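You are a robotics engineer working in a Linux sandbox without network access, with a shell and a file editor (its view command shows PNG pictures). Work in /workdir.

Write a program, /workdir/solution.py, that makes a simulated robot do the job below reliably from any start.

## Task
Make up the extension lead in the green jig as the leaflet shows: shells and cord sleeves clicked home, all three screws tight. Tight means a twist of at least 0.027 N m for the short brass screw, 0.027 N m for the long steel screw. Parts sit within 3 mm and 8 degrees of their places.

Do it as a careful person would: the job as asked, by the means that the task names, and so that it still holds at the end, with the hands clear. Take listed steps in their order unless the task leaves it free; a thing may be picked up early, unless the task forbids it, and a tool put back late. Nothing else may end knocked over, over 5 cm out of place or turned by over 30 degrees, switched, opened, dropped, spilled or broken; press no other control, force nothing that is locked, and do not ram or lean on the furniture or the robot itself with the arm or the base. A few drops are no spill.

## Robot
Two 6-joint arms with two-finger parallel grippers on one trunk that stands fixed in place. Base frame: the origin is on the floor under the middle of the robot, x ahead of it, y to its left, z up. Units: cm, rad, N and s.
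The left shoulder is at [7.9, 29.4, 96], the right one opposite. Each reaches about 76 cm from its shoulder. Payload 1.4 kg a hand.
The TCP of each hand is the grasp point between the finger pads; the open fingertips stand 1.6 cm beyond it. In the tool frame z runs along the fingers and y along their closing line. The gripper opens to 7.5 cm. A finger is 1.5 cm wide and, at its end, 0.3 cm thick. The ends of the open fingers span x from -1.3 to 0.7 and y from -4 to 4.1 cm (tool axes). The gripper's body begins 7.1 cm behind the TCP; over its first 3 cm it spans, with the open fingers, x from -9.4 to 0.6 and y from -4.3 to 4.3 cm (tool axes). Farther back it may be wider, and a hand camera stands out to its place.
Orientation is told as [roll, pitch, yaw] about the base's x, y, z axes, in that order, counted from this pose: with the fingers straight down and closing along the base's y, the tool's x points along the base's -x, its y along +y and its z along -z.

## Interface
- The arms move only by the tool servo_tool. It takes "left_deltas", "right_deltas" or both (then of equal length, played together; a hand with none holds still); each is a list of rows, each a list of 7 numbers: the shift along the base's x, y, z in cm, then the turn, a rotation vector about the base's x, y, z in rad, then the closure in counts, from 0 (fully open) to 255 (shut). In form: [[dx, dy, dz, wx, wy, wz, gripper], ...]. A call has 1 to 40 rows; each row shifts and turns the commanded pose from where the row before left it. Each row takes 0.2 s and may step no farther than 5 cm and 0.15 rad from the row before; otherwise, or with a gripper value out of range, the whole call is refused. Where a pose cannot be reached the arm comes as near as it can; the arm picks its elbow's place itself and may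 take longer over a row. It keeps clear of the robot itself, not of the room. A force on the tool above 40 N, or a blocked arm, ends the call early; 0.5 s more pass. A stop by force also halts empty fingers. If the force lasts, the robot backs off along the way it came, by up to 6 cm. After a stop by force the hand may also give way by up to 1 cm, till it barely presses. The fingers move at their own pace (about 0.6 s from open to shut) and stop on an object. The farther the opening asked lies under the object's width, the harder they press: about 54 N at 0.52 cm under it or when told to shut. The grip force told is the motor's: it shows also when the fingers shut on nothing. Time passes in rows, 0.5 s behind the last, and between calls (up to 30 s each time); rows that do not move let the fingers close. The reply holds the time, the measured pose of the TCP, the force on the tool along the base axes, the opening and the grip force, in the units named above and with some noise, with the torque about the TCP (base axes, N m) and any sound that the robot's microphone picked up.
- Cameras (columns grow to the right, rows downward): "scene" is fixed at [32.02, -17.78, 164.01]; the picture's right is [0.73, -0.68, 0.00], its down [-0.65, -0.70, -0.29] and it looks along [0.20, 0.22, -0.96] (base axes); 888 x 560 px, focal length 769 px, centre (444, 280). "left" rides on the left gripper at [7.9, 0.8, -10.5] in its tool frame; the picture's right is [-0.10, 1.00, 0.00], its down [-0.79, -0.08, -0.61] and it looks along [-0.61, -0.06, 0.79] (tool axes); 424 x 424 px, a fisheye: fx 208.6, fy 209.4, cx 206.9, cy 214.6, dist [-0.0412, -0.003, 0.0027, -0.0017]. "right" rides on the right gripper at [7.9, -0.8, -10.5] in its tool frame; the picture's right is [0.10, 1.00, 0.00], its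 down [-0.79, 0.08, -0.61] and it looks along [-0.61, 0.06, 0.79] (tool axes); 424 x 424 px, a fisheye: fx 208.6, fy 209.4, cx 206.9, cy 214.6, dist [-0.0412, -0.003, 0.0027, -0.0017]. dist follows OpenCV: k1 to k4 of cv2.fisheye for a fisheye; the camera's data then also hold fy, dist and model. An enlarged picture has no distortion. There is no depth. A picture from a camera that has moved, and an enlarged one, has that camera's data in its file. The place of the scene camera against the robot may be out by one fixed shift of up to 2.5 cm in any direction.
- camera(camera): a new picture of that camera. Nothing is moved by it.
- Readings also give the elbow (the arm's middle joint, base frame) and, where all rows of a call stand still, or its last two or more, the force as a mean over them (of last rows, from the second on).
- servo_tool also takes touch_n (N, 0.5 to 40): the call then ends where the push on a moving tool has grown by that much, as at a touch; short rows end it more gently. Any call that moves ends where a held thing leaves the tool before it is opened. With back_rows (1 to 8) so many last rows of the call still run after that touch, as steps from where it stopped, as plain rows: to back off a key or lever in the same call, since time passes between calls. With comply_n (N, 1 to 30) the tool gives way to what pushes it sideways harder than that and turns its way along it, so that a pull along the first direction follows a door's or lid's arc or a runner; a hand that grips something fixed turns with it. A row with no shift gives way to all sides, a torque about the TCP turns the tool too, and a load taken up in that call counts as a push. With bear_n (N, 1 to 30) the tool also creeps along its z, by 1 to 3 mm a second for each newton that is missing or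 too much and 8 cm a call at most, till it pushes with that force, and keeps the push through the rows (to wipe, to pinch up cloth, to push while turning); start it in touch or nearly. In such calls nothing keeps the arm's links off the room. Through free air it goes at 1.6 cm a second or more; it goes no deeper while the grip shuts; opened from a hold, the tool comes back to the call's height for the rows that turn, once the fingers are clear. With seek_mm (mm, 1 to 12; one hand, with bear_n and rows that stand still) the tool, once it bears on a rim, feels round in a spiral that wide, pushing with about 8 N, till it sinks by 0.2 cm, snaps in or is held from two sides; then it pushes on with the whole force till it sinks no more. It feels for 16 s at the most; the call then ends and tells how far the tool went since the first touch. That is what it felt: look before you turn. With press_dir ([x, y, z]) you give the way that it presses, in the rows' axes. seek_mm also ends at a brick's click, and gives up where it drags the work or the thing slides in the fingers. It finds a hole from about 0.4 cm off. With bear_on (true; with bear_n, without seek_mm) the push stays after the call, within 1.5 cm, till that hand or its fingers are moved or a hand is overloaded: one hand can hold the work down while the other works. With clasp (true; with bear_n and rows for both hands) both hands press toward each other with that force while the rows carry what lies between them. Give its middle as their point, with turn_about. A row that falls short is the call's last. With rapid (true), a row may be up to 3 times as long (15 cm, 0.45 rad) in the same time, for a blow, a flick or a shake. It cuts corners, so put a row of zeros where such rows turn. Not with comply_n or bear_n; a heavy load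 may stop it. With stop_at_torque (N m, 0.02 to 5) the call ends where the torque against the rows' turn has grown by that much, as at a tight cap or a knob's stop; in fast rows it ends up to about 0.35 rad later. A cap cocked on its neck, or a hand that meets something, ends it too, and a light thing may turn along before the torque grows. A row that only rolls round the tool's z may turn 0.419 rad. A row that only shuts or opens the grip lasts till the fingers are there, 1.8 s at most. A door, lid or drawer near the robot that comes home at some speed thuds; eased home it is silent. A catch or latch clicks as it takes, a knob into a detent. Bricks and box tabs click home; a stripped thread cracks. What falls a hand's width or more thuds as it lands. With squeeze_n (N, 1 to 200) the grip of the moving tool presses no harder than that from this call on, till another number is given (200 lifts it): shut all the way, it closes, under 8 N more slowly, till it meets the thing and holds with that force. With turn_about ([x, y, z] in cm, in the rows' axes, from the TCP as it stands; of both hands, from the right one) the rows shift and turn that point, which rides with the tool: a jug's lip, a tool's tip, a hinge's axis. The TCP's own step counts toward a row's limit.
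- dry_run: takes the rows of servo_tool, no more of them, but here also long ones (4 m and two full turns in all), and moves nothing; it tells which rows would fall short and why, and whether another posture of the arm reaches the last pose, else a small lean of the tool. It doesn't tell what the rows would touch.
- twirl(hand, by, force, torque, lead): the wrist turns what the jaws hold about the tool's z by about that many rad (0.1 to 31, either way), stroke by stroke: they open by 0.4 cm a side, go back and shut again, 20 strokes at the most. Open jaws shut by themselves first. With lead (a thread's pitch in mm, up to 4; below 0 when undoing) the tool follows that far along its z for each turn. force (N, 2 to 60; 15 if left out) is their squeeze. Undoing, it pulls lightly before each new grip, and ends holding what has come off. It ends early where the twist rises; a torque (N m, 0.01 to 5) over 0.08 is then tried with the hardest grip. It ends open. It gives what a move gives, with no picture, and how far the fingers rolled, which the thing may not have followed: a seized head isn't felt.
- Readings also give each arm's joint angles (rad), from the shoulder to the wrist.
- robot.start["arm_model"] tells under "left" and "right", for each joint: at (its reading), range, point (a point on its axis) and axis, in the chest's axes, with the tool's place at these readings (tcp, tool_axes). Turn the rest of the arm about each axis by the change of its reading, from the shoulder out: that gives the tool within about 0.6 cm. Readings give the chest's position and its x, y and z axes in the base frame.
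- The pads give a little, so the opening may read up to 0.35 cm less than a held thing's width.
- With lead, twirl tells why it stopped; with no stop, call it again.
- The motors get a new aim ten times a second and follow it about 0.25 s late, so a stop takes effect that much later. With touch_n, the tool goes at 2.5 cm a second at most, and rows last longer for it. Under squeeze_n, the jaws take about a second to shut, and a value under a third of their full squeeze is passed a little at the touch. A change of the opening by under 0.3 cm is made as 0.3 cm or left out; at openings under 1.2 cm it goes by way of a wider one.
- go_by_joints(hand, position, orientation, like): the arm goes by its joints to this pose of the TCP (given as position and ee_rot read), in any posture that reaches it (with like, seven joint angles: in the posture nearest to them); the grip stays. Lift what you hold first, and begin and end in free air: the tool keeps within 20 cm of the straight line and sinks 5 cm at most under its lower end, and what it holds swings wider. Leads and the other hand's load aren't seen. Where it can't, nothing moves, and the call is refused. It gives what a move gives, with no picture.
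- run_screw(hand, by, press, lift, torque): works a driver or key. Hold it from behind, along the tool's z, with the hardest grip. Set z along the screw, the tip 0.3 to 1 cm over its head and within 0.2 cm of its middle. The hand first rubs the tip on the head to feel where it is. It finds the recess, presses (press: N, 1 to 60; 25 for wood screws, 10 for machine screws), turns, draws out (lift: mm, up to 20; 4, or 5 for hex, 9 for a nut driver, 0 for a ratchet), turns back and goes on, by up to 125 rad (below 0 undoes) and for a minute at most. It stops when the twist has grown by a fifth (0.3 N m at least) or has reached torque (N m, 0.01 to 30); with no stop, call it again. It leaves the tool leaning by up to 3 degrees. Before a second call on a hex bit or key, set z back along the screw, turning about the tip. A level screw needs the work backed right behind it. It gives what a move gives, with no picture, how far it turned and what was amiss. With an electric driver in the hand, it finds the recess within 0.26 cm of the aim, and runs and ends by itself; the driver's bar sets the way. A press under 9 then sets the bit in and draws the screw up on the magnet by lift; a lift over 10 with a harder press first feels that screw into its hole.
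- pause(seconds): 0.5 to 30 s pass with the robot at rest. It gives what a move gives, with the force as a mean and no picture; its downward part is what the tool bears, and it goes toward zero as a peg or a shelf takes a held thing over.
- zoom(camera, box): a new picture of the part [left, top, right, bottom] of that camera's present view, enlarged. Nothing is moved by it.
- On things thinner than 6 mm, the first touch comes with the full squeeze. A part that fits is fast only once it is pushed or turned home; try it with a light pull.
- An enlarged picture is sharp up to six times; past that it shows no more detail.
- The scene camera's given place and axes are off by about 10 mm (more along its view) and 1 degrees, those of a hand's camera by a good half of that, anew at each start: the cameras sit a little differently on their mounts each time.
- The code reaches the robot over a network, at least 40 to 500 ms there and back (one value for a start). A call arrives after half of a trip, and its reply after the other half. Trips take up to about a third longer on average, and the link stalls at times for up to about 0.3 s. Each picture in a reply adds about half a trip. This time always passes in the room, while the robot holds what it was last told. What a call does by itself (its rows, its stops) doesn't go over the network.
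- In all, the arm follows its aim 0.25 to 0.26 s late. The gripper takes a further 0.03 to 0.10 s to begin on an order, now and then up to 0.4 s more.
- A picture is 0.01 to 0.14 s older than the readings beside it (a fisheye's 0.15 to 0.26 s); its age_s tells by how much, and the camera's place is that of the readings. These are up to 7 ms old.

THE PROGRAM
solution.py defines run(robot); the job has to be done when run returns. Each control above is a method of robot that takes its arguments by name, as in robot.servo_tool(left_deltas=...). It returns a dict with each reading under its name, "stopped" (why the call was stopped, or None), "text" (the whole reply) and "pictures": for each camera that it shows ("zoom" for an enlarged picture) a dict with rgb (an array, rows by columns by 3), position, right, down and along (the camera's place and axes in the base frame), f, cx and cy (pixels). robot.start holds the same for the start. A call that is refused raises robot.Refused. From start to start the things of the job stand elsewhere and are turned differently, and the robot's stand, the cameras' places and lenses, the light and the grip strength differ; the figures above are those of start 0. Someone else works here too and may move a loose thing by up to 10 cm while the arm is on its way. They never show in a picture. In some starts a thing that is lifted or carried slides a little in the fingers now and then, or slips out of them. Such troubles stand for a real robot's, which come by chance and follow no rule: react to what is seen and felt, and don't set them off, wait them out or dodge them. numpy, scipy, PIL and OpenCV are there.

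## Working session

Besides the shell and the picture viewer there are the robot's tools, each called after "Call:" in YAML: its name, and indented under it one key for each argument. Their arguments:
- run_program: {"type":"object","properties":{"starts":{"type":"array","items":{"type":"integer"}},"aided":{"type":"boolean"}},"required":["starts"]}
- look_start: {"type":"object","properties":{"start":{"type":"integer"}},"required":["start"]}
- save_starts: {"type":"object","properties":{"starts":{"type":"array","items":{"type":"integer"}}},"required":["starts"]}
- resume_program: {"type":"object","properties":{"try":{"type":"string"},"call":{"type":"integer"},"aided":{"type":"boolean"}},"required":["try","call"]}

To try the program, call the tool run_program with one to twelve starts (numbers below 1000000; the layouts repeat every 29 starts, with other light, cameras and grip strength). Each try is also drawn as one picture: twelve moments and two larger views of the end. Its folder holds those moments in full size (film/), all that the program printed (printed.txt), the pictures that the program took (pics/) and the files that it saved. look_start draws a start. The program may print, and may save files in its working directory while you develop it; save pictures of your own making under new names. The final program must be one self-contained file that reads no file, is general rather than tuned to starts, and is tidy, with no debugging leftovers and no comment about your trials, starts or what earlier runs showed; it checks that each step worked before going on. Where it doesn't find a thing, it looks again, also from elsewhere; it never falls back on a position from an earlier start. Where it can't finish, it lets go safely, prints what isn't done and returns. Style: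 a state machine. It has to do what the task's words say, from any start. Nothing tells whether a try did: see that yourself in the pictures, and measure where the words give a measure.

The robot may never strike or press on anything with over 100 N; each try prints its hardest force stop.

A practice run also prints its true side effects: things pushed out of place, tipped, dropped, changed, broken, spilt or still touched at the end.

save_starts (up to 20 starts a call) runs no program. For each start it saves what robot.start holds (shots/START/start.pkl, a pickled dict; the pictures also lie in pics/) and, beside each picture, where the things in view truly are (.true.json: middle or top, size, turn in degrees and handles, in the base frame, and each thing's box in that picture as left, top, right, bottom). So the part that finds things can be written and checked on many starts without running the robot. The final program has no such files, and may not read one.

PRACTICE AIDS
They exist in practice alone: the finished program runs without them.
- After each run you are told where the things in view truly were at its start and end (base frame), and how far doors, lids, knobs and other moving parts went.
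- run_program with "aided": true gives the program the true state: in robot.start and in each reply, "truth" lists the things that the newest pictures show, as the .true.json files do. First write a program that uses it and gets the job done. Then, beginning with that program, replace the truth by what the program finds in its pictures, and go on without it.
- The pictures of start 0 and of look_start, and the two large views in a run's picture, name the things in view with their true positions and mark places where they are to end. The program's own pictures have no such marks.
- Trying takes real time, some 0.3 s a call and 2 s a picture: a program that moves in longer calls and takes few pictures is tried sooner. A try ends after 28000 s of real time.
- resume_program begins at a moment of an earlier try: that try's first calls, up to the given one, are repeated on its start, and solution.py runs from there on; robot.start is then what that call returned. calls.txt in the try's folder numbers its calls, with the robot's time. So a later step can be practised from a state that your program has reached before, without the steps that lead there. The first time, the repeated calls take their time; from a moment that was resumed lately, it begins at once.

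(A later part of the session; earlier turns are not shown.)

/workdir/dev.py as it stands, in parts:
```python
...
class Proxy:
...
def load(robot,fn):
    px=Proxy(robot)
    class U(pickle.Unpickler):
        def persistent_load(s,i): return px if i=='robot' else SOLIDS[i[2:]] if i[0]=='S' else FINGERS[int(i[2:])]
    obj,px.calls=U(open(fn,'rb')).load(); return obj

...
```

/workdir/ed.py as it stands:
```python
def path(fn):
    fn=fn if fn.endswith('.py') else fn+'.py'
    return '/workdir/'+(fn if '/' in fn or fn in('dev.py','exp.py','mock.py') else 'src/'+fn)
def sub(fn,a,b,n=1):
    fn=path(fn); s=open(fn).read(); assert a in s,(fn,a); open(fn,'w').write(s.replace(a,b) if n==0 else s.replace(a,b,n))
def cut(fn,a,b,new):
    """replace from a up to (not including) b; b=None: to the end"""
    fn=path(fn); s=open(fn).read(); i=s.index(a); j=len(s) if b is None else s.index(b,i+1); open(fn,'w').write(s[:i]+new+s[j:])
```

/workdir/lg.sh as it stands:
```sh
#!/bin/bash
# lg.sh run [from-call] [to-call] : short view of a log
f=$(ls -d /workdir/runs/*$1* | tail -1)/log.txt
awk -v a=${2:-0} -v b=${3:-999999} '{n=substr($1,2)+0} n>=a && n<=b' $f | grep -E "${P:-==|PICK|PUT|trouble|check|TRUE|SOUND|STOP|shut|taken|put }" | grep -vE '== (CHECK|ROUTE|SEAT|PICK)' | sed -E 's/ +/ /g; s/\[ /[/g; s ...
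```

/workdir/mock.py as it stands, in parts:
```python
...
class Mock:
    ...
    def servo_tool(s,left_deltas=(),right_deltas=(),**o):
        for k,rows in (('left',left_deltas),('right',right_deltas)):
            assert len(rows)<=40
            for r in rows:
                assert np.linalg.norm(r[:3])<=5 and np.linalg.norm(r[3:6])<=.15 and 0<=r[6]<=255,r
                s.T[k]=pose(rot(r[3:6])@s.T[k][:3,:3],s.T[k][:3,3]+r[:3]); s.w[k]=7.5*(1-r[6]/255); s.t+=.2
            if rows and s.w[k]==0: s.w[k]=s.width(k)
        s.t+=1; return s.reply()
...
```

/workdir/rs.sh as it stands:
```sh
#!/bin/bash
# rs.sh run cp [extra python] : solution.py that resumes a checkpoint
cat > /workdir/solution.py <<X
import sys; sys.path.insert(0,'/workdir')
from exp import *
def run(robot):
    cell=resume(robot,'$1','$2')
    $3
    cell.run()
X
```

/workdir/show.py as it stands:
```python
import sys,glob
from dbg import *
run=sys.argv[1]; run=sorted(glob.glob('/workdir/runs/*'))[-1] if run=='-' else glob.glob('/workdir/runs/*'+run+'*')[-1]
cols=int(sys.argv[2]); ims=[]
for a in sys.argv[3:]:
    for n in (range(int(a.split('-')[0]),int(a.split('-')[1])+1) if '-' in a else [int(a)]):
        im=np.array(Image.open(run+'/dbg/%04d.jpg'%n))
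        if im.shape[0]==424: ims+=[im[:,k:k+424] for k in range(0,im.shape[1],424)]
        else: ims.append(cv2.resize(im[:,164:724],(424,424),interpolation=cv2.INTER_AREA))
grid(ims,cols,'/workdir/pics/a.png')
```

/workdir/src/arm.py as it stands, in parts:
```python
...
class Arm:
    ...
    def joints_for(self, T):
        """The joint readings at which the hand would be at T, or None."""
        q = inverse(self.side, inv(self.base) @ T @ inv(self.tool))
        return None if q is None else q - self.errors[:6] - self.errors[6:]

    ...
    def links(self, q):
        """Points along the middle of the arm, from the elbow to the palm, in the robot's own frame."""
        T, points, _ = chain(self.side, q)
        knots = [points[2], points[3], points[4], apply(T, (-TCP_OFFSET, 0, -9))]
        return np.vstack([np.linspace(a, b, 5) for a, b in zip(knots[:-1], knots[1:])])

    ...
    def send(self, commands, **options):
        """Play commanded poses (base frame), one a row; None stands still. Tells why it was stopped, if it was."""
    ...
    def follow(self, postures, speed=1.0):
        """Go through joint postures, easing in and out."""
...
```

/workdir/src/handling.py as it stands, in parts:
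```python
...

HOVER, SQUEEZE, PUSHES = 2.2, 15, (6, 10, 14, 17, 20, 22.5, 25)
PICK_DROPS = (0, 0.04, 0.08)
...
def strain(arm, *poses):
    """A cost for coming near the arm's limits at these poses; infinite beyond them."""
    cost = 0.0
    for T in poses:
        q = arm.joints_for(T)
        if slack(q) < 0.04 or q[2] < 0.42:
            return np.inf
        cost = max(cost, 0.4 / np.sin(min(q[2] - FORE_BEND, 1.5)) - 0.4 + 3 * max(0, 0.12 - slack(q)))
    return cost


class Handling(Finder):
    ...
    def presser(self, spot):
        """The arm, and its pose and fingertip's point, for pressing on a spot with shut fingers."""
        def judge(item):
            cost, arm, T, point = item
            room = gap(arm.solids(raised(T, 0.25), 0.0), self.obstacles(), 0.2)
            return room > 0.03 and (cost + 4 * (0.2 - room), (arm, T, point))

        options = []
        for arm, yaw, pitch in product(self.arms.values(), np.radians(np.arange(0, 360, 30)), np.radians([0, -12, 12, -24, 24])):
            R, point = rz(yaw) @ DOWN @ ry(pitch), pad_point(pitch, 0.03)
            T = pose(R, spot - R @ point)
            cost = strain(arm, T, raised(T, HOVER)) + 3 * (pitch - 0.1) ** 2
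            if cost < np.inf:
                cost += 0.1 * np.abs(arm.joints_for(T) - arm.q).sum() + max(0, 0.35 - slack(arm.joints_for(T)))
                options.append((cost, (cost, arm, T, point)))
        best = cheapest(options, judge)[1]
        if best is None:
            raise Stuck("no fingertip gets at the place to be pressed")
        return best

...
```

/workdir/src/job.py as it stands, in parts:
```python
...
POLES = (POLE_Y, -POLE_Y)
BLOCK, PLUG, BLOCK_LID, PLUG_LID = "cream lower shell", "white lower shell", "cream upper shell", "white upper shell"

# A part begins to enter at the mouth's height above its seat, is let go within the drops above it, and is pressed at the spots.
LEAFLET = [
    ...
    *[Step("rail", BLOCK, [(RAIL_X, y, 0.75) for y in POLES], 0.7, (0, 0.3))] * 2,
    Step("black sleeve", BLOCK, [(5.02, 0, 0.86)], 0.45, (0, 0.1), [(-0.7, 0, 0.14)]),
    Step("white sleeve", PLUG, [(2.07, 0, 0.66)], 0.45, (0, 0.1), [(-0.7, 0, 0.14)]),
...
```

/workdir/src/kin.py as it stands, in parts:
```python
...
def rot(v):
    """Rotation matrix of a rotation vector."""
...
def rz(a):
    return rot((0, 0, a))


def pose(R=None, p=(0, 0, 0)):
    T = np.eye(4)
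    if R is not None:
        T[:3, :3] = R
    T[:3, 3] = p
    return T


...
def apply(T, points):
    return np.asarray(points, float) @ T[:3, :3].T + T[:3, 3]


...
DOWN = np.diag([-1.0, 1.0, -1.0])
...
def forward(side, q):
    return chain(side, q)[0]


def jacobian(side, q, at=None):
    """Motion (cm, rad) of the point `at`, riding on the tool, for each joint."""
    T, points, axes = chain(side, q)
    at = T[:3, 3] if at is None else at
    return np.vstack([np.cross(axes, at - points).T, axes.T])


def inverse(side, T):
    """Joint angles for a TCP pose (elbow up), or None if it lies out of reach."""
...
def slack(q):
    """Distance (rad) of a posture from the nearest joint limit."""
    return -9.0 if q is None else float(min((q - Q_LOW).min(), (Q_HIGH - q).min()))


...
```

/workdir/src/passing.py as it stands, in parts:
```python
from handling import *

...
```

```bash
cd /workdir
cat > /tmp/e1.py <<'E'
import sys; sys.path.insert(0,'/workdir')
from ed import *
sub('handling','(6, 10, 14, 17, 20, 22.5, 25)','(6, 11, 15, 18, 21, 24, 27, 30)')
sub('handling','''                cost += 0.1 * np.abs(arm.joints_for(T) - arm.q).sum() + max(0, 0.35 - slack(arm.joints_for(T)))
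''','''                q = arm.joints_for(T)
                yielding = np.abs(jacobian(arm.side, q, apply(forward(arm.side, q), point))[2] / STIFFNESS).max()
                cost += 0.1 * np.abs(q - arm.q).sum() + max(0, 0.35 - slack(q)) + 5 * max(0, yielding - 0.6)
''')
sub('job','''[(-0.7, 0, 0.14)]''','NECK_SPOTS',0)
sub('job','''# A part begins''','''NECK_SPOTS = [(x, 0, 0.14) for x in (-0.6, -0.45, -0.8)]

# A part begins''')
sub('job','''"white upper shell"

NECK''','''"white upper shell"
NECK''')
E
python3 /tmp/e1.py; ./rs.sh 050_start0 772 "cell.todo=LEAFLET[8:]"
```

```text
(no output)
```

Call:
resume_program:
  try: "050_start0"
  call: 772
  aided: true

```text
start 0: the program ran to its end; ended at 1506 s after 0 calls; force stops 0; side effects: none; picture: runs/054_start0/film.png
truly, at the start (base frame, cm): brass prong middle [51.5, 6.3, 73.3], turned 98.0 degrees; brass contact rail middle [49.3, 27.2, 72.2], turned 156.0 degrees; brass prong middle [46.6, 7.3, 73.3], turned 139.0 degrees; brass contact rail middle [48.4, 12.8, 73.5], turned 2.0 degrees; white lower shell middle [60.8, 4.5, 74.0], turned -90.0 degrees; cream lower shell middle [61.0, 13.5, 74.0], turned -90.0 degrees; white upper shell middle [54.6, 4.5, 74.0], turned -90.0 degrees; cream upper shell middle [54.3, 13.5, 73.6], turned -90.0 degrees; white cord sleeve middle [57.0, -21.1, 74.0], turned -90.0 degrees; black cord sleeve middle [51.2, -21.6, 74.0], turned -90.0 degrees; long steel screw middle [55.1, 21.5, 73.2], turned 63.0 degrees; long steel screw middle [42.3, 21.3, 72.2], turned 157.0 degrees; yellow flat screwdriver middle [60.1, 21.8, 79.7], turned -90.0 degrees; green jig middle [53.8, -7.0, 74.4], turned -90.0 degrees; lead work board middle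 [53.8, -10.0, 74.6], turned -90.0 degrees; short grey cord middle [53.8, -34.6, 73.3]
truly, at the end (base frame, cm): brass prong middle [55.9, -7.1, 75.1], turned -91.0 degrees; brass contact rail middle [51.9, -6.6, 75.3], turned -91.0 degrees; brass prong middle [57.7, -7.1, 75.1], turned -90.0 degrees; brass contact rail middle [50.0, -6.6, 75.3], turned -90.0 degrees; white lower shell middle [56.8, -9.3, 74.9], turned -90.0 degrees; cream lower shell middle [51.0, -7.1, 75.0], turned -90.0 degrees; white upper shell middle [54.5, 4.4, 74.0], turned -91.0 degrees; cream upper shell middle [54.3, 13.4, 73.6], turned -91.0 degrees; white cord sleeve middle [56.8, -10.6, 75.3], turned -92.0 degrees; black cord sleeve middle [51.0, -11.9, 75.4], turned -86.0 degrees; short brass screw middle [53.1, 20.6, 73.2], turned -69.0 degrees; long steel screw middle [55.2, 21.3, 73.2], turned -9.0 degrees; long steel screw middle [42.3, 21.3, 72.2], turned 157.0 degrees; green jig middle [53.6, -7.1, 74.4], turned -90.0 degrees; lead work board middle [53.5, -10.1, 74.6], turned -91.0 degrees; short grey cord middle [53.3, -24.9, 73.6]
```

```bash
cd /workdir; P='==|PICK|PUT|trouble|check|TRUE|SOUND|STOP|shut|taken|put |press|route|step' ./lg.sh 054_start0
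```

```text
[772] == FETCH cream upper shell real 0 cpu 3
[772] == FINISH cream upper shell real 0 cpu 3
```

```bash
cd /workdir; ./rs.sh 050_start0 772 "cell.todo=LEAFLET[8:]; cell.state=State.NEXT"
```

```text
(no output)
```

Call:
resume_program:
  try: "050_start0"
  call: 772
  aided: true

```text
start 0: the program ran to its end; ended at 1579 s after 44 calls; force stops 0; side effects: none; picture: runs/055_start0/film.png
truly, at the start (base frame, cm): brass prong middle [51.5, 6.3, 73.3], turned 98.0 degrees; brass contact rail middle [49.3, 27.2, 72.2], turned 156.0 degrees; brass prong middle [46.6, 7.3, 73.3], turned 139.0 degrees; brass contact rail middle [48.4, 12.8, 73.5], turned 2.0 degrees; white lower shell middle [60.8, 4.5, 74.0], turned -90.0 degrees; cream lower shell middle [61.0, 13.5, 74.0], turned -90.0 degrees; white upper shell middle [54.6, 4.5, 74.0], turned -90.0 degrees; cream upper shell middle [54.3, 13.5, 73.6], turned -90.0 degrees; white cord sleeve middle [57.0, -21.1, 74.0], turned -90.0 degrees; black cord sleeve middle [51.2, -21.6, 74.0], turned -90.0 degrees; long steel screw middle [55.1, 21.5, 73.2], turned 63.0 degrees; long steel screw middle [42.3, 21.3, 72.2], turned 157.0 degrees; yellow flat screwdriver middle [60.1, 21.8, 79.7], turned -90.0 degrees; green jig middle [53.8, -7.0, 74.4], turned -90.0 degrees; lead work board middle [53.8, -10.0, 74.6], turned -90.0 degrees; short grey cord middle [53.8, -34.6, 73.3]
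truly, at the end (base frame, cm): brass prong middle [55.9, -7.1, 75.1], turned -91.0 degrees; brass contact rail middle [51.9, -6.6, 75.3], turned -91.0 degrees; brass prong middle [57.7, -7.1, 75.1], turned -90.0 degrees; brass contact rail middle [50.0, -6.6, 75.3], turned -90.0 degrees; white lower shell middle [56.8, -9.3, 74.9], turned -90.0 degrees; cream lower shell middle [51.0, -7.1, 75.0], turned -90.0 degrees; white upper shell middle [54.5, 4.4, 74.0], turned -91.0 degrees; cream upper shell middle [54.3, 13.4, 73.6], turned -91.0 degrees; white cord sleeve middle [56.8, -10.6, 75.3], turned -92.0 degrees; black cord sleeve middle [51.0, -11.9, 75.4], turned -86.0 degrees; short brass screw middle [53.1, 20.6, 73.2], turned -69.0 degrees; long steel screw middle [55.2, 21.3, 73.2], turned -9.0 degrees; long steel screw middle [42.3, 21.3, 72.2], turned 157.0 degrees; yellow flat screwdriver middle [60.5, 21.6, 79.7], turned -90.0 degrees; orange tester screwdriver middle [68.0, 25.1, 72.6], turned -12.0 degrees; white plug middle [72.2, 22.9, 74.0], turned 161.0 degrees
```

```bash
cd /workdir; P='==|PICK|PUT|trouble|check|TRUE|SOUND|STOP|shut|taken|put |press|route|step' ./lg.sh 055_start0
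```

```text
[772] == NEXT cream upper shell real 0 cpu 3
[772] route cream upper shell 1.533
[772] PICK left tilt=[-34. -0.] x=[-0.8 -0. ] open=4.40 cost=0.33 gT=[-2.9 0. 2.01] w=3.70 drop=0.00 [-20.53 0.5 -0. -0.42 -0.07 0.02]
[814] shut [-0.788 -0.13 -1.665 -0.006 0.001 -0.004] 0.0 3.7 0.1
[816] trouble the fingers missed the cream upper shell
[816] == RECOVER cream upper shell real 25 cpu 10
[816] == FINISH cream upper shell real 25 cpu 10
```

```bash
cd /workdir; cat runs/055_start0/log.txt | cut -c1-250; python3 show.py 055_start0 4 1-2; cut -c1-200 runs/055_start0/trace.txt | tail -32
```

```text
[772 1506s] == NEXT cream upper shell real 0 cpu 3
[772 1506s] == PICK cream upper shell real 0 cpu 3
[772 1506s] route cream upper shell 1.533
[772 1506s] PICK left tilt=[-34.  -0.] x=[-0.8 -0. ] open=4.40 cost=0.33 gT=[-2.9   0.    2.01] w=3.70 drop=0.00 [-20.53   0.5   -0.    -0.42  -0.07   0.02]
[774 1516s] spotter 1.184
[779 1527s] look #1 l 0.50/0.56 u2=40 jig:0.46/656(21) cream_upper:0.78/1596(118) f:0.49/95(6) f:0.78/285(32) | c:0.05,0.01,0.05,-0.4,0.1,-0.1 h:0.18,0.02,-0.10,-0.2,0.2,-0.4 h:0.02,-0.10,0.10,0.1,-0.0,-0.5
[789 1540s] look #2 l 0.51/0.57 u2=17 jig:0.46/673(21) cream_upper:0.78/1601(117) f:0.48/101(6) f:0.79/292(34) | c:0.00,-0.00,0.00,-0.0,0.0,0.0 h:0.03,-0.00,-0.01,-0.1,0.0,-0.1 h:-0.03,-0.00,0.03,-0.1,-0.0,-0.1
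[814 1575s] shut [-0.788 -0.13  -1.665 -0.006  0.001 -0.004] 0.0 3.7 0.1
[816 1579s] trouble the fingers missed the cream upper shell
[816 1579s] == RECOVER cream upper shell real 25 cpu 10
[816 1579s] == FINISH cream upper shell real 25 cpu 10
783 l n5  cmd   0.35  -0.04  -1.03 | got   0.01  -0.01  -0.00 | lag   1.59  -0.42  -4.89 | F   0.2   0.2   1.2 | qlag  -1.92   6.63  -1.43  -4.21   0.08   0.00 | at -22.87   0.54   2.68 w4.47  
784 l n5  cmd   0.34  -0.04  -1.03 | got  -0.00   0.00  -0.01 | lag   1.92  -0.46  -5.91 | F  -0.5  -0.2  -0.2 | qlag  -2.30   8.29  -2.30  -4.81   0.05  -0.02 | at -22.87   0.54   2.67 w4.47  
785 l n5  cmd   0.34  -0.04  -1.02 | got   0.00   0.00   0.00 | lag   2.26  -0.51  -6.94 | F   0.0  -0.4   0.9 | qlag  -2.68  10.01  -3.32  -5.33   0.01  -0.05 | at -22.87   0.54   2.67 w4.47  
786 l n5  cmd   0.34  -0.05  -1.02 | got   0.02  -0.01  -0.01 | lag   2.58  -0.55  -7.95 | F  -1.3  -0.3   0.4 | qlag  -3.03  11.78  -4.49  -5.74  -0.02  -0.10 | at -22.84   0.53   2.66 w4.47  
787 l n5  cmd   0.32  -0.04  -1.01 | got   0.01  -0.02  -0.00 | lag   2.88  -0.57  -8.96 | F  -1.2   0.2   0.5 | qlag  -3.37  13.68  -5.92  -5.99  -0.06  -0.18 | at -22.83   0.52   2.66 w4.47  
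790 l n2  cmd   0.17  -0.04  -0.04 | got  -0.09  -0.02  -0.04 | lag   3.04  -0.58  -8.99 | F  -0.3   0.5   1.1 | qlag  -3.53  13.90  -6.33  -5.76  -0.14  -0.21 | at -22.83   0.49   2.64 w4.47  
791 l n3  cmd   0.23  -0.01  -0.04 | got   0.00   0.00   0.00 | lag   3.27  -0.59  -9.03 | F   0.1   0.1   0.3 | qlag  -3.76  14.33  -7.13  -5.26  -0.22  -0.27 | at -22.83   0.49   2.64 w4.47  
792 l n3  cmd   0.23  -0.01  -0.04 | got  -0.00   0.00  -0.01 | lag   3.50  -0.60  -9.06 | F   0.4   0.5   0.7 | qlag  -3.99  14.76  -7.95  -4.73  -0.31  -0.34 | at -22.83   0.49   2.63 w4.47  
793 l n3  cmd   0.23  -0.02  -0.04 | got  -0.00  -0.01  -0.00 | lag   3.73  -0.61  -9.10 | F  -0.5  -0.6  -0.2 | qlag  -4.21  15.21  -8.78  -4.21  -0.39  -0.41 | at -22.83   0.48   2.63 w4.47  
794 l n3  cmd   0.23  -0.01  -0.04 | got  -0.00   0.00  -0.01 | lag   3.96  -0.61  -9.12 | F  -0.1   0.1  -0.2 | qlag  -4.44  15.66  -9.64  -3.65  -0.48  -0.48 | at -22.83   0.48   2.62 w4.47  
795 l n3  cmd   0.23  -0.01  -0.04 | got   0.00   0.00   0.00 | lag   4.19  -0.62  -9.16 | F   0.1   0.3   0.3 | qlag  -4.67  16.14 -10.53  -3.10  -0.56  -0.55 | at -22.83   0.48   2.62 w4.47  
796 l n3  cmd   0.23  -0.01  -0.04 | got   0.01  -0.01  -0.00 | lag   4.41  -0.62  -9.20 | F   0.4   0.6  -0.4 | qlag  -4.88  16.65 -11.49  -2.50  -0.65  -0.64 | at -22.82   0.47   2.62 w4.47  
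797 l n3  cmd   0.22  -0.01  -0.04 | got  -0.00   0.00  -0.01 | lag   4.64  -0.63  -9.23 | F   0.2   0.3   0.0 | qlag  -5.09  17.13 -12.43  -1.90  -0.73  -0.72 | at -22.82   0.47   2.61 w4.47  
798 l n3  cmd   0.22  -0.01  -0.04 | got   0.00   0.00   0.00 | lag   4.86  -0.64  -9.27 | F  -0.3   0.3   0.6 | qlag  -5.31  17.64 -13.39  -1.30  -0.82  -0.81 | at -22.82   0.47   2.61 w4.47  
799 l n3  cmd   0.22  -0.01  -0.04 | got  -0.00  -0.01  -0.00 | lag   5.08  -0.63  -9.31 | F   0.1   0.4   0.6 | qlag  -5.52  18.19 -14.43  -0.66  -0.91  -0.90 | at -22.82   0.46   2.61 w4.47  
800 l n3  cmd   0.22   0.00  -0.04 | got  -0.00   0.00  -0.01 | lag   5.30  -0.63  -9.34 | F  -0.1  -0.3   0.3 | qlag  -5.73  18.72 -15.45  -0.05  -0.99  -0.92 | at -22.82   0.46   2.60 w4.47  
801 l n3  cmd   0.22   0.00  -0.04 | got   0.01  -0.00  -0.00 | lag   5.51  -0.63  -9.38 | F  -0.6  -0.0   0.7 | qlag  -5.92  19.27 -16.50   0.56  -1.08  -0.96 | at -22.80   0.46   2.60 w4.47  
802 l n3  cmd   0.21  -0.01  -0.04 | got   0.02   0.00  -0.03 | lag   5.70  -0.63  -9.39 | F   0.1   0.3   0.4 | qlag  -6.10  19.77 -17.51   1.20  -1.16  -1.02 | at -22.78   0.46   2.57 w4.47  
803 l n2  cmd   0.19  -0.01  -0.04 | got  -0.00  -0.01  -0.00 | lag   5.89  -0.63  -9.43 | F   0.4   1.1   0.4 | qlag  -6.28  20.33 -18.57   1.84  -1.25  -1.08 | at -22.78   0.45   2.57 w4.47  
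804 l n2  cmd   0.19   0.00  -0.04 | got   0.00   0.00   0.00 | lag   6.08  -0.63  -9.47 | F  -0.7  -0.1   0.2 | qlag  -6.45  20.92 -19.70   2.51  -1.34  -1.15 | at -22.78   0.45   2.57 w4.47  
805 l n2  cmd   0.19   0.00  -0.04 | got   0.00   0.00   0.00 | lag   6.27  -0.62  -9.51 | F  -0.2   0.1   0.2 | qlag  -6.63  21.54 -20.89   3.21  -1.42  -1.22 | at -22.78   0.45   2.57 w4.47  
806 l n2  cmd   0.19   0.00  -0.04 | got  -0.00  -0.00  -0.01 | lag   6.46  -0.62  -9.54 | F  -0.2  -0.3   0.5 | qlag  -6.80  22.11 -21.99   3.81  -1.50  -1.24 | at -22.78   0.45   2.57 w4.47  
807 l n2  cmd   0.19   0.00  -0.04 | got   0.00   0.00   0.00 | lag   6.65  -0.62  -9.58 | F   0.1  -0.6   0.1 | qlag  -6.98  22.68 -23.07   4.40  -1.57  -1.30 | at -22.78   0.45   2.57 w4.47  
808 l n2  cmd   0.19   0.00  -0.04 | got  -0.00  -0.01  -0.00 | lag   6.84  -0.60  -9.62 | F  -1.8   0.9   0.6 | qlag  -7.15  23.30 -24.25   5.04  -1.65  -1.37 | at -22.78   0.44   2.57 w4.47  
809 l n2  cmd   0.19   0.01  -0.04 | got   0.00   0.00   0.00 | lag   7.03  -0.59  -9.65 | F  -0.1   1.0  -0.9 | qlag  -7.33  23.97 -25.55   5.75  -1.72  -1.44 | at -22.78   0.44   2.57 w4.47  
810 l n2  cmd   0.19   0.01  -0.04 | got   0.01   0.00  -0.01 | lag   7.21  -0.57  -9.68 | F  -0.1  -0.3   0.4 | qlag  -7.49  24.67 -26.92   6.51  -1.79  -1.52 | at -22.77   0.44   2.56 w4.47  
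811 l n2  cmd   0.19   0.01  -0.04 | got   0.00   0.00   0.00 | lag   7.40  -0.56  -9.72 | F  -0.7   0.6   0.1 | qlag  -7.66  25.42 -28.39   7.31  -1.86  -1.59 | at -22.77   0.44   2.56 w4.47  
812 l n2  cmd   0.19   0.01  -0.04 | got   0.00   0.00   0.00 | lag   7.59  -0.54  -9.76 | F  -0.8  -0.6  -0.2 | qlag  -7.84  26.24 -29.98   8.16  -1.93  -1.66 | at -22.77   0.44   2.56 w4.47  
813 l n2  cmd   0.19   0.01  -0.04 | got  -0.00  -0.01  -0.00 | lag   7.78  -0.52  -9.80 | F   0.2   0.8   0.8 | qlag  -8.01  27.15 -31.76   9.12  -2.00  -1.74 | at -22.77   0.43   2.56 w4.47  
814 l n2  cmd   0.00   0.00   0.00 | got   0.00  -0.08  -0.25 | lag   7.78  -0.44  -9.55 | F   0.1   0.1  -0.1 | qlag  -8.01  26.96 -32.00   9.45  -1.94  -1.95 | at -22.76   0.35   2.31 w0.00  
815 l n2  cmd   0.00   0.00   0.00 | got   0.01   0.05   0.07 | lag   7.77  -0.49  -9.62 | F  -0.4  -0.5  -0.0 | qlag  -8.01  26.89 -31.70   9.21  -1.94  -1.95 | at -22.74   0.40   2.38 w4.40  
816 l n10 cmd  -0.00   0.04   2.20 | got  -0.02  -0.13   1.57 | lag   7.78  -0.32  -8.99 | F  -0.1   0.4  -0.5 | qlag  -7.97  24.70 -28.37   7.60  -2.00  -2.04 | at -22.73   0.29   3.95 w4.40  
```

View /workdir/pics/a.png

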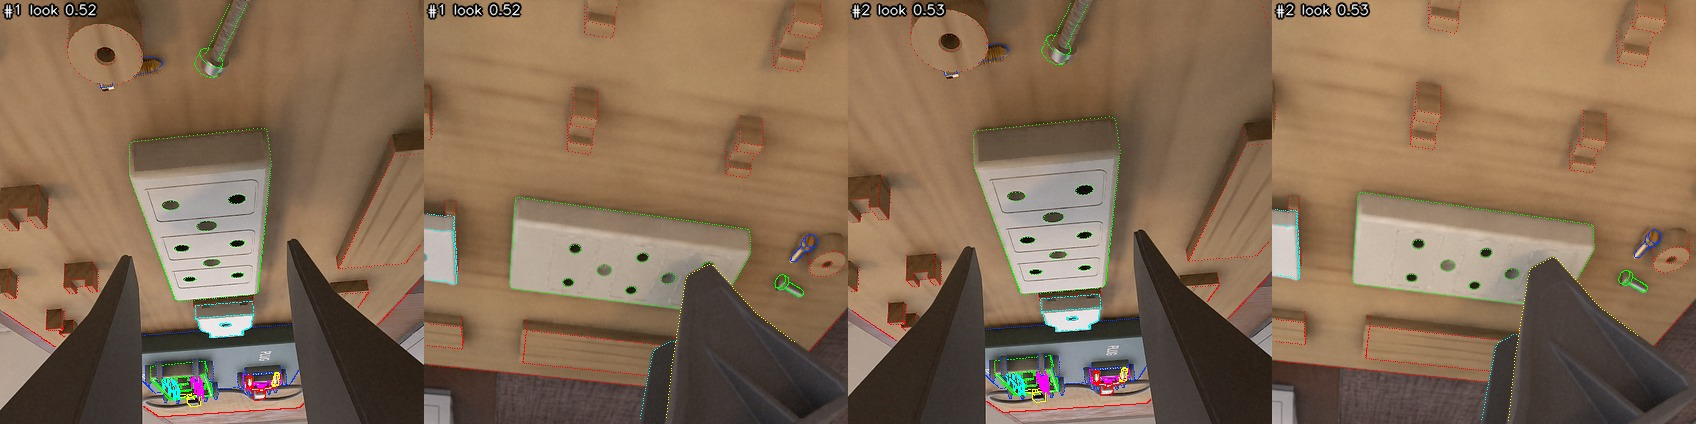

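```bash
cd /workdir; ls runs/055_start0; tail -42 runs/055_start0/calls.txt | head -14 | cut -c1-300; head -12 runs/055_start0/trace.txt | cut -c1-200
```

```text
calls.txt
cp_772.pkl
cp_816.pkl
dbg
film
film.png
log.txt
pics
printed.txt
solution.py
trace.txt
775 1518.1 s servo_tool
776 1525.0 s servo_tool
777 1526.7 s servo_tool
778 1526.9 s zoom
779 1527.2 s zoom
780 1530.1 s servo_tool
781 1531.8 s servo_tool
782 1533.4 s servo_tool
783 1534.5 s servo_tool
784 1536.2 s servo_tool
785 1537.1 s servo_tool
786 1538.3 s servo_tool
787 1540.0 s servo_tool
788 1540.2 s zoom
773 l n2  cmd   0.00   0.00   0.00 | got  -0.01  -0.11   0.04 | lag   0.12  -0.08   0.12 | F   0.2   0.2  -0.2 | qlag  -0.37   0.07  -0.36   0.56   0.27   0.23 | at -37.13 -18.70  21.25 w4.47  
774 l n29 cmd  14.83  19.70 -18.12 | got  14.79  19.91 -17.43 | lag   0.16  -0.29  -0.58 | F  -0.3   0.2   0.7 | qlag  -0.26   0.47   0.39  -0.35   0.08  -0.00 | at -22.69   0.82   3.45 w4.47  
775 r n2  cmd   0.00   0.00   0.00 | got   0.10  -0.13  -0.34 | lag  -0.09   0.21   0.51 | F   0.3  -1.1  -0.1 | qlag  -0.00  -0.99   0.93  -0.78   0.13  -0.26 | at   3.25   3.26   5.35 w7.50  
776 r n33 cmd -22.19 -12.38   3.10 | got -20.45 -11.11  12.56 | lag  -1.83  -1.05  -8.95 | F  -0.5   0.5   0.0 | qlag   3.31   5.51  13.55 -22.44  -2.74   6.13 | at -17.46  -8.46  17.16 w7.50  
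777 l n5  cmd   0.13  -0.27  -0.87 | got  -0.00  -0.26  -0.72 | lag   0.29  -0.30  -0.73 | F  -0.1   0.5   1.2 | qlag  -0.46   0.40   0.89  -1.13   0.22   0.34 | at -22.69   0.55   2.73 w4.47  
780 l n5  cmd   0.28  -0.03  -1.08 | got  -0.10   0.01  -0.05 | lag   0.56  -0.33  -1.79 | F  -0.6   0.6   0.3 | qlag  -0.76   1.91   0.47  -1.92   0.18   0.05 | at -22.88   0.56   2.69 w4.47  
781 l n5  cmd   0.35  -0.04  -1.04 | got  -0.00  -0.01  -0.00 | lag   0.91  -0.36  -2.83 | F   0.1   0.3   0.5 | qlag  -1.15   3.43  -0.02  -2.78   0.15   0.04 | at -22.88   0.55   2.69 w4.47  
782 l n5  cmd   0.35  -0.03  -1.04 | got  -0.00   0.00  -0.01 | lag   1.25  -0.39  -3.86 | F  -0.4   1.1   0.2 | qlag  -1.54   5.00  -0.65  -3.54   0.12   0.03 | at -22.88   0.55   2.68 w4.47  
783 l n5  cmd   0.35  -0.04  -1.03 | got   0.01  -0.01  -0.00 | lag   1.59  -0.42  -4.89 | F   0.2   0.2   1.2 | qlag  -1.92   6.63  -1.43  -4.21   0.08   0.00 | at -22.87   0.54   2.68 w4.47  
784 l n5  cmd   0.34  -0.04  -1.03 | got  -0.00   0.00  -0.01 | lag   1.92  -0.46  -5.91 | F  -0.5  -0.2  -0.2 | qlag  -2.30   8.29  -2.30  -4.81   0.05  -0.02 | at -22.87   0.54   2.67 w4.47  
785 l n5  cmd   0.34  -0.04  -1.02 | got   0.00   0.00   0.00 | lag   2.26  -0.51  -6.94 | F   0.0  -0.4   0.9 | qlag  -2.68  10.01  -3.32  -5.33   0.01  -0.05 | at -22.87   0.54   2.67 w4.47  
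786 l n5  cmd   0.34  -0.05  -1.02 | got   0.02  -0.01  -0.01 | lag   2.58  -0.55  -7.95 | F  -1.3  -0.3   0.4 | qlag  -3.03  11.78  -4.49  -5.74  -0.02  -0.10 | at -22.84   0.53   2.66 w4.47  
```

View /workdir/runs/055_start0/film.png

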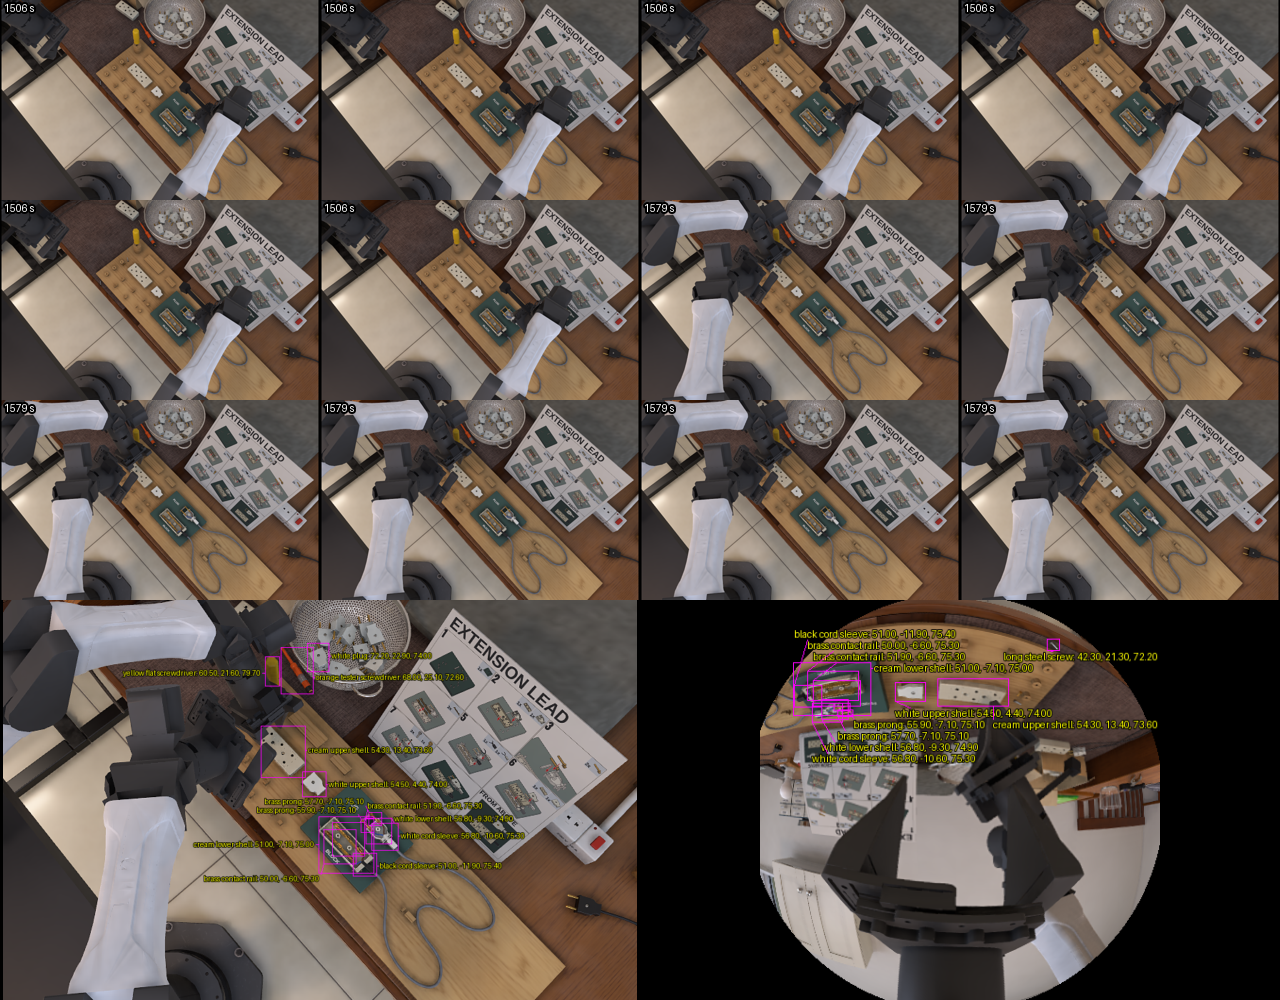

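```bash
cd /workdir; cat > solution.py <<'E'
import sys; sys.path.insert(0,'/workdir')
from exp import *
def run(robot):
    f=open('log.txt','w')
    print(robot.start['text'],file=f); print(robot.start.keys(),file=f)
    r=robot.dry_run(left_deltas=[[0,0,-2,0,0,0,100]]); print(r['text'],r.keys(),file=f)
    r=robot.dry_run(right_deltas=[[0,0,-9,0,0,0,0]]); print(r['text'],file=f)
    r=robot.servo_tool(left_deltas=[[0,0,-.5,0,0,0,100]]*2); print(r['text'],file=f)
    r=robot.servo_tool(left_deltas=[[0,0,-.5,0,0,0,100]]*2); print(r['text'][-600:],file=f)
    r=robot.servo_tool(left_deltas=[[0,0,0,0,0,0,100]]*2); print(r['text'][-600:],file=f)
E
```

```text
(no output)
```

Call:
resume_program:
  try: "055_start0"
  call: 776

```text
start 0: the program ran to its end; ended at 1528 s after 5 calls; force stops 0; side effects: none; picture: runs/056_start0/film.png
truly, at the start (base frame, cm): brass prong middle [51.5, 6.3, 73.3], turned 98.0 degrees; brass contact rail middle [49.3, 27.2, 72.2], turned 156.0 degrees; brass prong middle [46.6, 7.3, 73.3], turned 139.0 degrees; brass contact rail middle [48.4, 12.8, 73.5], turned 2.0 degrees; white lower shell middle [60.8, 4.5, 74.0], turned -90.0 degrees; cream lower shell middle [61.0, 13.5, 74.0], turned -90.0 degrees; white upper shell middle [54.6, 4.5, 74.0], turned -90.0 degrees; cream upper shell middle [54.3, 13.5, 73.6], turned -90.0 degrees; white cord sleeve middle [57.0, -21.1, 74.0], turned -90.0 degrees; black cord sleeve middle [51.2, -21.6, 74.0], turned -90.0 degrees; long steel screw middle [55.1, 21.5, 73.2], turned 63.0 degrees; long steel screw middle [42.3, 21.3, 72.2], turned 157.0 degrees; yellow flat screwdriver middle [60.1, 21.8, 79.7], turned -90.0 degrees; green jig middle [53.8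, -7.0, 74.4], turned -90.0 degrees; lead work board middle [53.8, -10.0, 74.6], turned -90.0 degrees; short grey cord middle [53.8, -34.6, 73.3]
truly, at the end (base frame, cm): brass prong middle [55.9, -7.1, 75.1], turned -91.0 degrees; brass contact rail middle [51.9, -6.6, 75.3], turned -91.0 degrees; brass prong middle [57.7, -7.1, 75.1], turned -90.0 degrees; brass contact rail middle [50.0, -6.6, 75.3], turned -90.0 degrees; white lower shell middle [56.8, -9.3, 74.9], turned -90.0 degrees; cream lower shell middle [51.0, -7.1, 75.0], turned -90.0 degrees; white upper shell middle [54.5, 4.4, 74.0], turned -91.0 degrees; cream upper shell middle [54.3, 13.4, 73.6], turned -91.0 degrees; white cord sleeve middle [56.8, -10.6, 75.3], turned -92.0 degrees; black cord sleeve middle [51.0, -11.9, 75.4], turned -86.0 degrees; long steel screw middle [42.3, 21.3, 72.2], turned 157.0 degrees; yellow flat screwdriver middle [60.5, 21.6, 79.7], turned -90.0 degrees; orange tester screwdriver middle [68.0, 25.1, 72.6], turned -12.0 degrees; white plug middle [72.2, 22.9, 74.0], turned 161.0 degrees; white plug middle [72.8, 19.1, 73.3], turned -151.0 degrees; white plug middle [74.7, 15.0, 73.7], turned 85.0 degrees
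```

```bash
cd /workdir; cat runs/056_start0/log.txt | cut -c1-500
```

```text
time_s: 1525.0
left_position: [54.84, 16.27, 77.78]
left_ee_rot: [0.021, -0.626, -1.623]
left_ft_force: [-0.6, 0.7, -0.1]
left_torque: [0.0, -0.02, -0.01]
left_grip_width: 4.47
left_grip_force: 0.0
left_joint angles: [0.154, 1.042, 0.0, 1.096, 0.904, 0.949, -1.433]
left_elbow: [30.5, 26.21, 109.3]
right_position: [44.26, 10.59, 92.09]
right_ee_rot: [-0.016, -0.796, 0.133]
right_ft_force: [1.2, 1.2, 0.0]
right_torque: [-0.03, 0.0, 0.01]
right_grip_width: 7.5
right_grip_force: 0.1
right_joint angles: [0.932, 0.754, 0.0, 1.147, 0.632, 2.121, 0.628]
right_elbow: [18.0, -13.91, 115.18]
right hand out of reach, approached as far as the arm can: row 25 (row 25: the arm would meet the other arm; short by 1.1 cm and 0.07 rad)
right joints allow a turn about the tool's z of: [1.396, 0.0]
chest position: [-0.0, -0.02, 96.01]
chest axes: [[1.0, 0.0, 0.0], [0.0, 1.0, 0.0], [0.0, 0.0, 1.0]]
dict_keys(['stopped', 'text', 'time_s', 'left_position', 'left_ee_rot', 'left_ft_force', 'left_torque', 'left_grip_width', 'left_grip_force', 'left_joint angles', 'left_elbow', 'right_position', 'right_ee_rot', 'right_ft_force', 'right_torque', 'right_grip_width', 'right_grip_force', 'right_joint angles', 'right_elbow', 'right hand out of reach, approached as far as the arm can', "right joints allow a turn about the tool's z of", 'chest position', 'chest axes', 'pictures', 'arm_model'])
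left hand would fall short: row 1 (row 1: the arm would meet the other arm; short by 1.2 cm and 0.0 rad; no clear posture reaches the last pose from here; it does with the tool turned by [0.192, 0.14, -0.105] rad about the base axes) dict_keys(['stopped', 'text', 'left hand would fall short', 'pictures'])
every row is in reach
time_s: 1526.4
left_position: [54.84, 16.42, 76.95]
left_ee_rot: [0.019, -0.627, -1.62]
left_ft_force: [-4.1, -0.7, 0.4]
left_torque: [0.02, 0.0, 0.01]
left_grip_width: 4.47
left_grip_force: 0.2
left_joint angles: [0.15, 1.056, 0.0, 1.103, 0.887, 0.949, -1.433]
left_elbow: [30.69, 26.28, 109.0]
right_position: [44.26, 10.59, 92.09]
right_ee_rot: [-0.016, -0.796, 0.133]
right_ft_force: [0.4, 1.8, 0.7]
right_torque: [-0.01, 0.02, 0.03]
right_grip_width: 7.5
right_grip_force: 0.0
right_joint angles: [0.932, 0.754, 0.0, 1.147, 0.632, 2.121, 0.628]
right_elbow: [18.0, -13.91, 115.18]
left joints allow a turn about the tool's z of: [0.524, 0.0]
chest position: [-0.0, -0.02, 96.01]
chest axes: [[1.0, 0.0, 0.0], [0.0, 1.0, 0.0], [0.0, 0.0, 1.0]]
, 26.2, 109.0]
left hand out of reach, approached as far as the arm can: row 1 (row 1: the arm would meet the other arm; short by 0.5 cm and 0.0 rad)
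right_position: [44.26, 10.59, 92.09]
right_ee_rot: [-0.016, -0.796, 0.133]
right_ft_force: [0.6, 1.3, 0.0]
right_torque: [0.0, 0.02, -0.03]
right_grip_width: 7.5
right_grip_force: 0.1
right_joint angles: [0.932, 0.754, 0.0, 1.147, 0.632, 2.121, 0.628]
right_elbow: [18.0, -13.91, 115.18]
left joints allow a turn about the tool's z of: [0.524, 0.0]
chest position: [-0.0, -0.02, 96.01]
chest axes: [[1.0, 0.0, 0.0], [0.0, 1.0, 0.0], [0.0, 0.0, 1.0]]
force: 0.1
left_joint angles: [0.154, 1.056, 0.0, 1.103, 0.887, 0.949, -1.433]
left_elbow: [30.73, 26.2, 109.0]
right_position: [44.26, 10.59, 92.09]
right_ee_rot: [-0.016, -0.796, 0.133]
right_ft_force: [0.1, 0.3, 0.1]
right_mean force: [0.91, 1.22, 0.29]
right_torque: [0.03, 0.07, -0.02]
right_grip_width: 7.5
right_grip_force: 0.0
right_joint angles: [0.932, 0.754, 0.0, 1.147, 0.632, 2.121, 0.628]
right_elbow: [18.0, -13.91, 115.18]
left joints allow a turn about the tool's z of: [0.524, 0.0]
chest position: [-0.0, -0.02, 96.01]
chest axes: [[1.0, 0.0, 0.0], [0.0, 1.0, 0.0], [0.0, 0.0, 1.0]]
```

```bash
cd /workdir; sed -n 1,75p src/kin.py | grep -vE '^\s*$' | sed -n 1,20p; grep -n "^def \|^[A-Z_, ]* = " src/kin.py; sed -n '/^def chain/,/^def forward/p' src/kin.py; cat > solution.py <<'E'
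import sys; sys.path.insert(0,'/workdir')
from exp import *
import re
def run(robot):
    rng=np.random.default_rng(1); r=Proxy(robot); L,R=Arm(r,'left'),Arm(r,'right'); out=[]
    def rand(side,p):
        for _ in range(300):
            Rm=rz(rng.uniform(-3.2,3.2))@rot(np.r_[rng.normal(0,.6,2),0])@DOWN
            q=inverse(side,pose(Rm,p+rng.normal(0,4,3)))
            if slack(q)>0.1 and q[2]>0.7: return q
    R.follow([PARKED])
    for k in range(14):
        q=rand('left',np.array([rng.uniform(36,50),rng.uniform(-5,15),95]))
        if q is None: continue
        L.opening=rng.choice([1.,7.5]); R.opening=rng.choice([1.,7.5]); R.send([None]*4); L.follow([q])
        pts=np.vstack([L.links(L.q),apply(L.read,[(0,0,0),(0,0,-4),(7,0,-10)])])
        for j in range(45):
            t=rand('right',pts[rng.integers(len(pts))]+rng.normal(0,5,3))
            if t is None: continue
            ts=np.r_[np.linspace(0,.4,9)[1:],np.linspace(.4,1,33)[1:]]; qs=[R.q+(t-R.q)*s for s in ts]
            c=R.command; rows=[R.row(forward('right',x)) for x in qs]; R.command=c
            try: txt=robot.dry_run(right_deltas=rows)['text']
            except robot.Refused as e: continue
            out.append((L.q,L.width,R.width,np.array(qs),txt))
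    pickle.dump(out,open('sc.pkl','wb'))
E
```

```text
from collections import namedtuple
from enum import Enum
from functools import cache
from itertools import islice, product
import numpy as np
from scipy.spatial.transform import Rotation
# ---------------------------------------------------------------- rigid motions
def rot(v):
    """Rotation matrix of a rotation vector."""
    x, y, z = float(v[0]), float(v[1]), float(v[2])
    a = (x * x + y * y + z * z) ** 0.5
    if a < 1e-12:
        return np.eye(3)
    K = np.array([[0, -z, y], [z, 0, -x], [-y, x, 0]]) / a
    return np.eye(3) + np.sin(a) * K + (1 - np.cos(a)) * K @ K
def rotvec(R):
    return Rotation.from_matrix(R).as_rotvec()
def rx(a):
    return rot((a, 0, 0))
def ry(a):
12:def rot(v):
18:    K = np.array([[0, -z, y], [z, 0, -x], [-y, x, 0]]) / a
22:def rotvec(R):
26:def rx(a):
30:def ry(a):
34:def rz(a):
38:def pose(R=None, p=(0, 0, 0)):
39:    T = np.eye(4)
46:def shift(x, y, z):
50:def inv(T):
54:def apply(T, points):
58:def unit(v):
63:def wrap(a, period=2 * np.pi):
69:DOWN = np.diag([-1.0, 1.0, -1.0])
70:SIDES = {"left": 1.0, "right": -1.0}
71:UPPER, FORE, FORE_BEND = 26.4, np.hypot(24.5, 6.0), np.arctan2(6.0, 24.5)
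72:WRIST, HAND, TCP_OFFSET = 7.4, 16.635, 4.4
73:Q_LOW = np.array([-2.5, -1.5, 0.27, -1.536, -1.536, -2.059])
74:Q_HIGH = np.array([2.5, 2.05, 3.05, 1.536, 1.536, 2.059])
77:def chain(side, q):
94:def forward(side, q):
98:def jacobian(side, q, at=None):
105:def inverse(side, T):
110:    M = rz(-q1) @ R6
125:def slack(q):
130:def read_joints(side, reply):
135:def read_pose(side, reply):
def chain(side, q):
    """TCP pose, and the points and axes of the six joints."""
    base = np.array([6.0, 30.0 * SIDES[side], 96.0])
    R1 = rz(q[0])
    p2 = base + R1[:, 0] * 2.0
    p3 = p2 + R1 @ ry(q[1])[:, 2] * UPPER
    p4 = p3 + R1 @ ry(q[1] + q[2] - FORE_BEND)[:, 2] * FORE
    R4 = R1 @ ry(q[1] + q[2] + q[3] - np.pi)
    p5 = p4 - R4[:, 2] * WRIST
    R5 = R4 @ rx(q[4])
    R6 = R5 @ rz(q[5])
    tcp = p5 - R6[:, 2] * HAND - R6[:, 0] * TCP_OFFSET
    points = np.array([base, p2, p3, p4, p5, p5])
    axes = np.array([[0, 0, 1.0], R1[:, 1], R1[:, 1], R1[:, 1], R4[:, 0], R5[:, 2]])
    return pose(R6 @ DOWN, tcp), points, axes


def forward(side, q):
```

Call:
run_program:
  starts: [0]

```text
start 0: the program ran to its end; ended at 206 s after 656 calls; force stops 0; side effects: none; picture: runs/057_start0/film.png
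truly, at the start (base frame, cm): brass prong middle [51.5, 6.3, 73.3], turned 98.0 degrees; brass contact rail middle [49.3, 27.2, 72.2], turned 156.0 degrees; brass prong middle [46.6, 7.3, 73.3], turned 139.0 degrees; brass contact rail middle [48.4, 12.8, 73.5], turned 2.0 degrees; white lower shell middle [60.8, 4.5, 74.0], turned -90.0 degrees; cream lower shell middle [61.0, 13.5, 74.0], turned -90.0 degrees; white upper shell middle [54.6, 4.5, 74.0], turned -90.0 degrees; cream upper shell middle [54.3, 13.5, 73.6], turned -90.0 degrees; white cord sleeve middle [57.0, -21.1, 74.0], turned -90.0 degrees; black cord sleeve middle [51.2, -21.6, 74.0], turned -90.0 degrees; long steel screw middle [55.1, 21.5, 73.2], turned 63.0 degrees; long steel screw middle [42.3, 21.3, 72.2], turned 157.0 degrees; yellow flat screwdriver middle [60.1, 21.8, 79.7], turned -90.0 degrees; green jig middle [53.8, -7.0, 74.4], turned -90.0 degrees; lead work board middle [53.8, -10.0, 74.6], turned -90.0 degrees; short grey cord middle [53.8, -34.6, 73.3]
truly, at the end (base frame, cm): brass prong middle [51.5, 6.3, 73.3], turned 98.0 degrees; brass contact rail middle [49.3, 27.2, 72.2], turned 156.0 degrees; brass prong middle [46.6, 7.3, 73.3], turned 139.0 degrees; brass contact rail middle [48.4, 12.8, 73.5], turned 2.0 degrees; white lower shell middle [60.8, 4.5, 74.0], turned -90.0 degrees; cream lower shell middle [61.0, 13.5, 74.0], turned -90.0 degrees; white upper shell middle [54.6, 4.5, 74.0], turned -90.0 degrees; cream upper shell middle [54.3, 13.5, 73.6], turned -90.0 degrees; white cord sleeve middle [57.0, -21.1, 74.0], turned -90.0 degrees; black cord sleeve middle [51.2, -21.6, 74.0], turned -90.0 degrees; long steel screw middle [55.1, 21.5, 73.2], turned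 63.0 degrees; long steel screw middle [42.3, 21.3, 72.2], turned 157.0 degrees; yellow flat screwdriver middle [60.1, 21.8, 79.7], turned -90.0 degrees; green jig middle [53.8, -7.0, 74.4], turned -90.0 degrees; short grey cord middle [53.8, -34.6, 73.3]; lead work board middle [53.8, -10.0, 74.6], turned -90.0 degrees
```

```bash
cd /workdir; python3 -c "
import pickle,re,collections
o=pickle.load(open('runs/057_start0/sc.pkl','rb')); print(len(o))
print(collections.Counter(re.sub(r'[-\d.]+','N',x[4])[:110] for x in o).most_common(8)); print([x[4] for x in o[:3]])"
```

```text
626
[('every row is in reach', 135), ('right hand would fall short: row N, N, N, N, N, N, N, N, N, N, N, N, N, N, N, N, N, N, N, N, N, N, N, N, N, N,', 84), ('right hand would fall short: row N, N, N, N, N, N, N, N, N, N, N, N, N, N, N (row N: the arm would meet the ot', 31), ('right hand would fall short: row N, N, N, N, N, N, N, N, N, N, N, N, N, N, N, N, N (row N: the arm would meet ', 27), ('right hand would fall short: row N, N, N, N, N, N, N, N, N (row N: the arm would meet the other arm; short by ', 24), ('right hand would fall short: row N, N, N, N, N, N, N, N, N, N, N, N, N, N, N, N, N, N, N, N, N, N (row N: the ', 20), ('right hand would fall short: row N, N, N, N, N, N, N, N, N, N, N (row N: the arm would meet the other arm; sho', 19), ('right hand would fall short: row N, N, N, N, N, N, N, N, N, N, N, N, N, N, N, N, N, N, N (row N: the arm would', 18)]
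['right hand would fall short: row 13, 14, 15, 16, 17, 18, 19, 20, 21, 22, 23, 24, 25, 26, 27, 28, 29, 30, 31, 32, 33, 34, 35, 36, 37, 38, 39, 40 (row 13: the arm would meet the other arm; short by 1.2 cm and 0.07 rad; no clear posture reaches the last pose from here; it does with the tool turned by [0.489, -0.017, 0.175] rad about the base axes)', 'right hand would fall short: row 24, 25, 26, 27, 28, 29, 30, 31, 32, 33, 34, 35, 36, 37, 38, 39, 40 (row 24: the arm would meet the other arm; short by 0.9 cm and 0.017 rad; no clear posture reaches the last pose from here)', 'right hand would fall short: row 23, 24, 25, 26, 27, 28, 29, 30, 31, 32, 33, 34, 35, 36, 37, 38, 39, 40 (row 23: the arm would meet the other arm; short by 0.8 cm and 0.017 rad; no clear posture reaches the last pose from here)']
```

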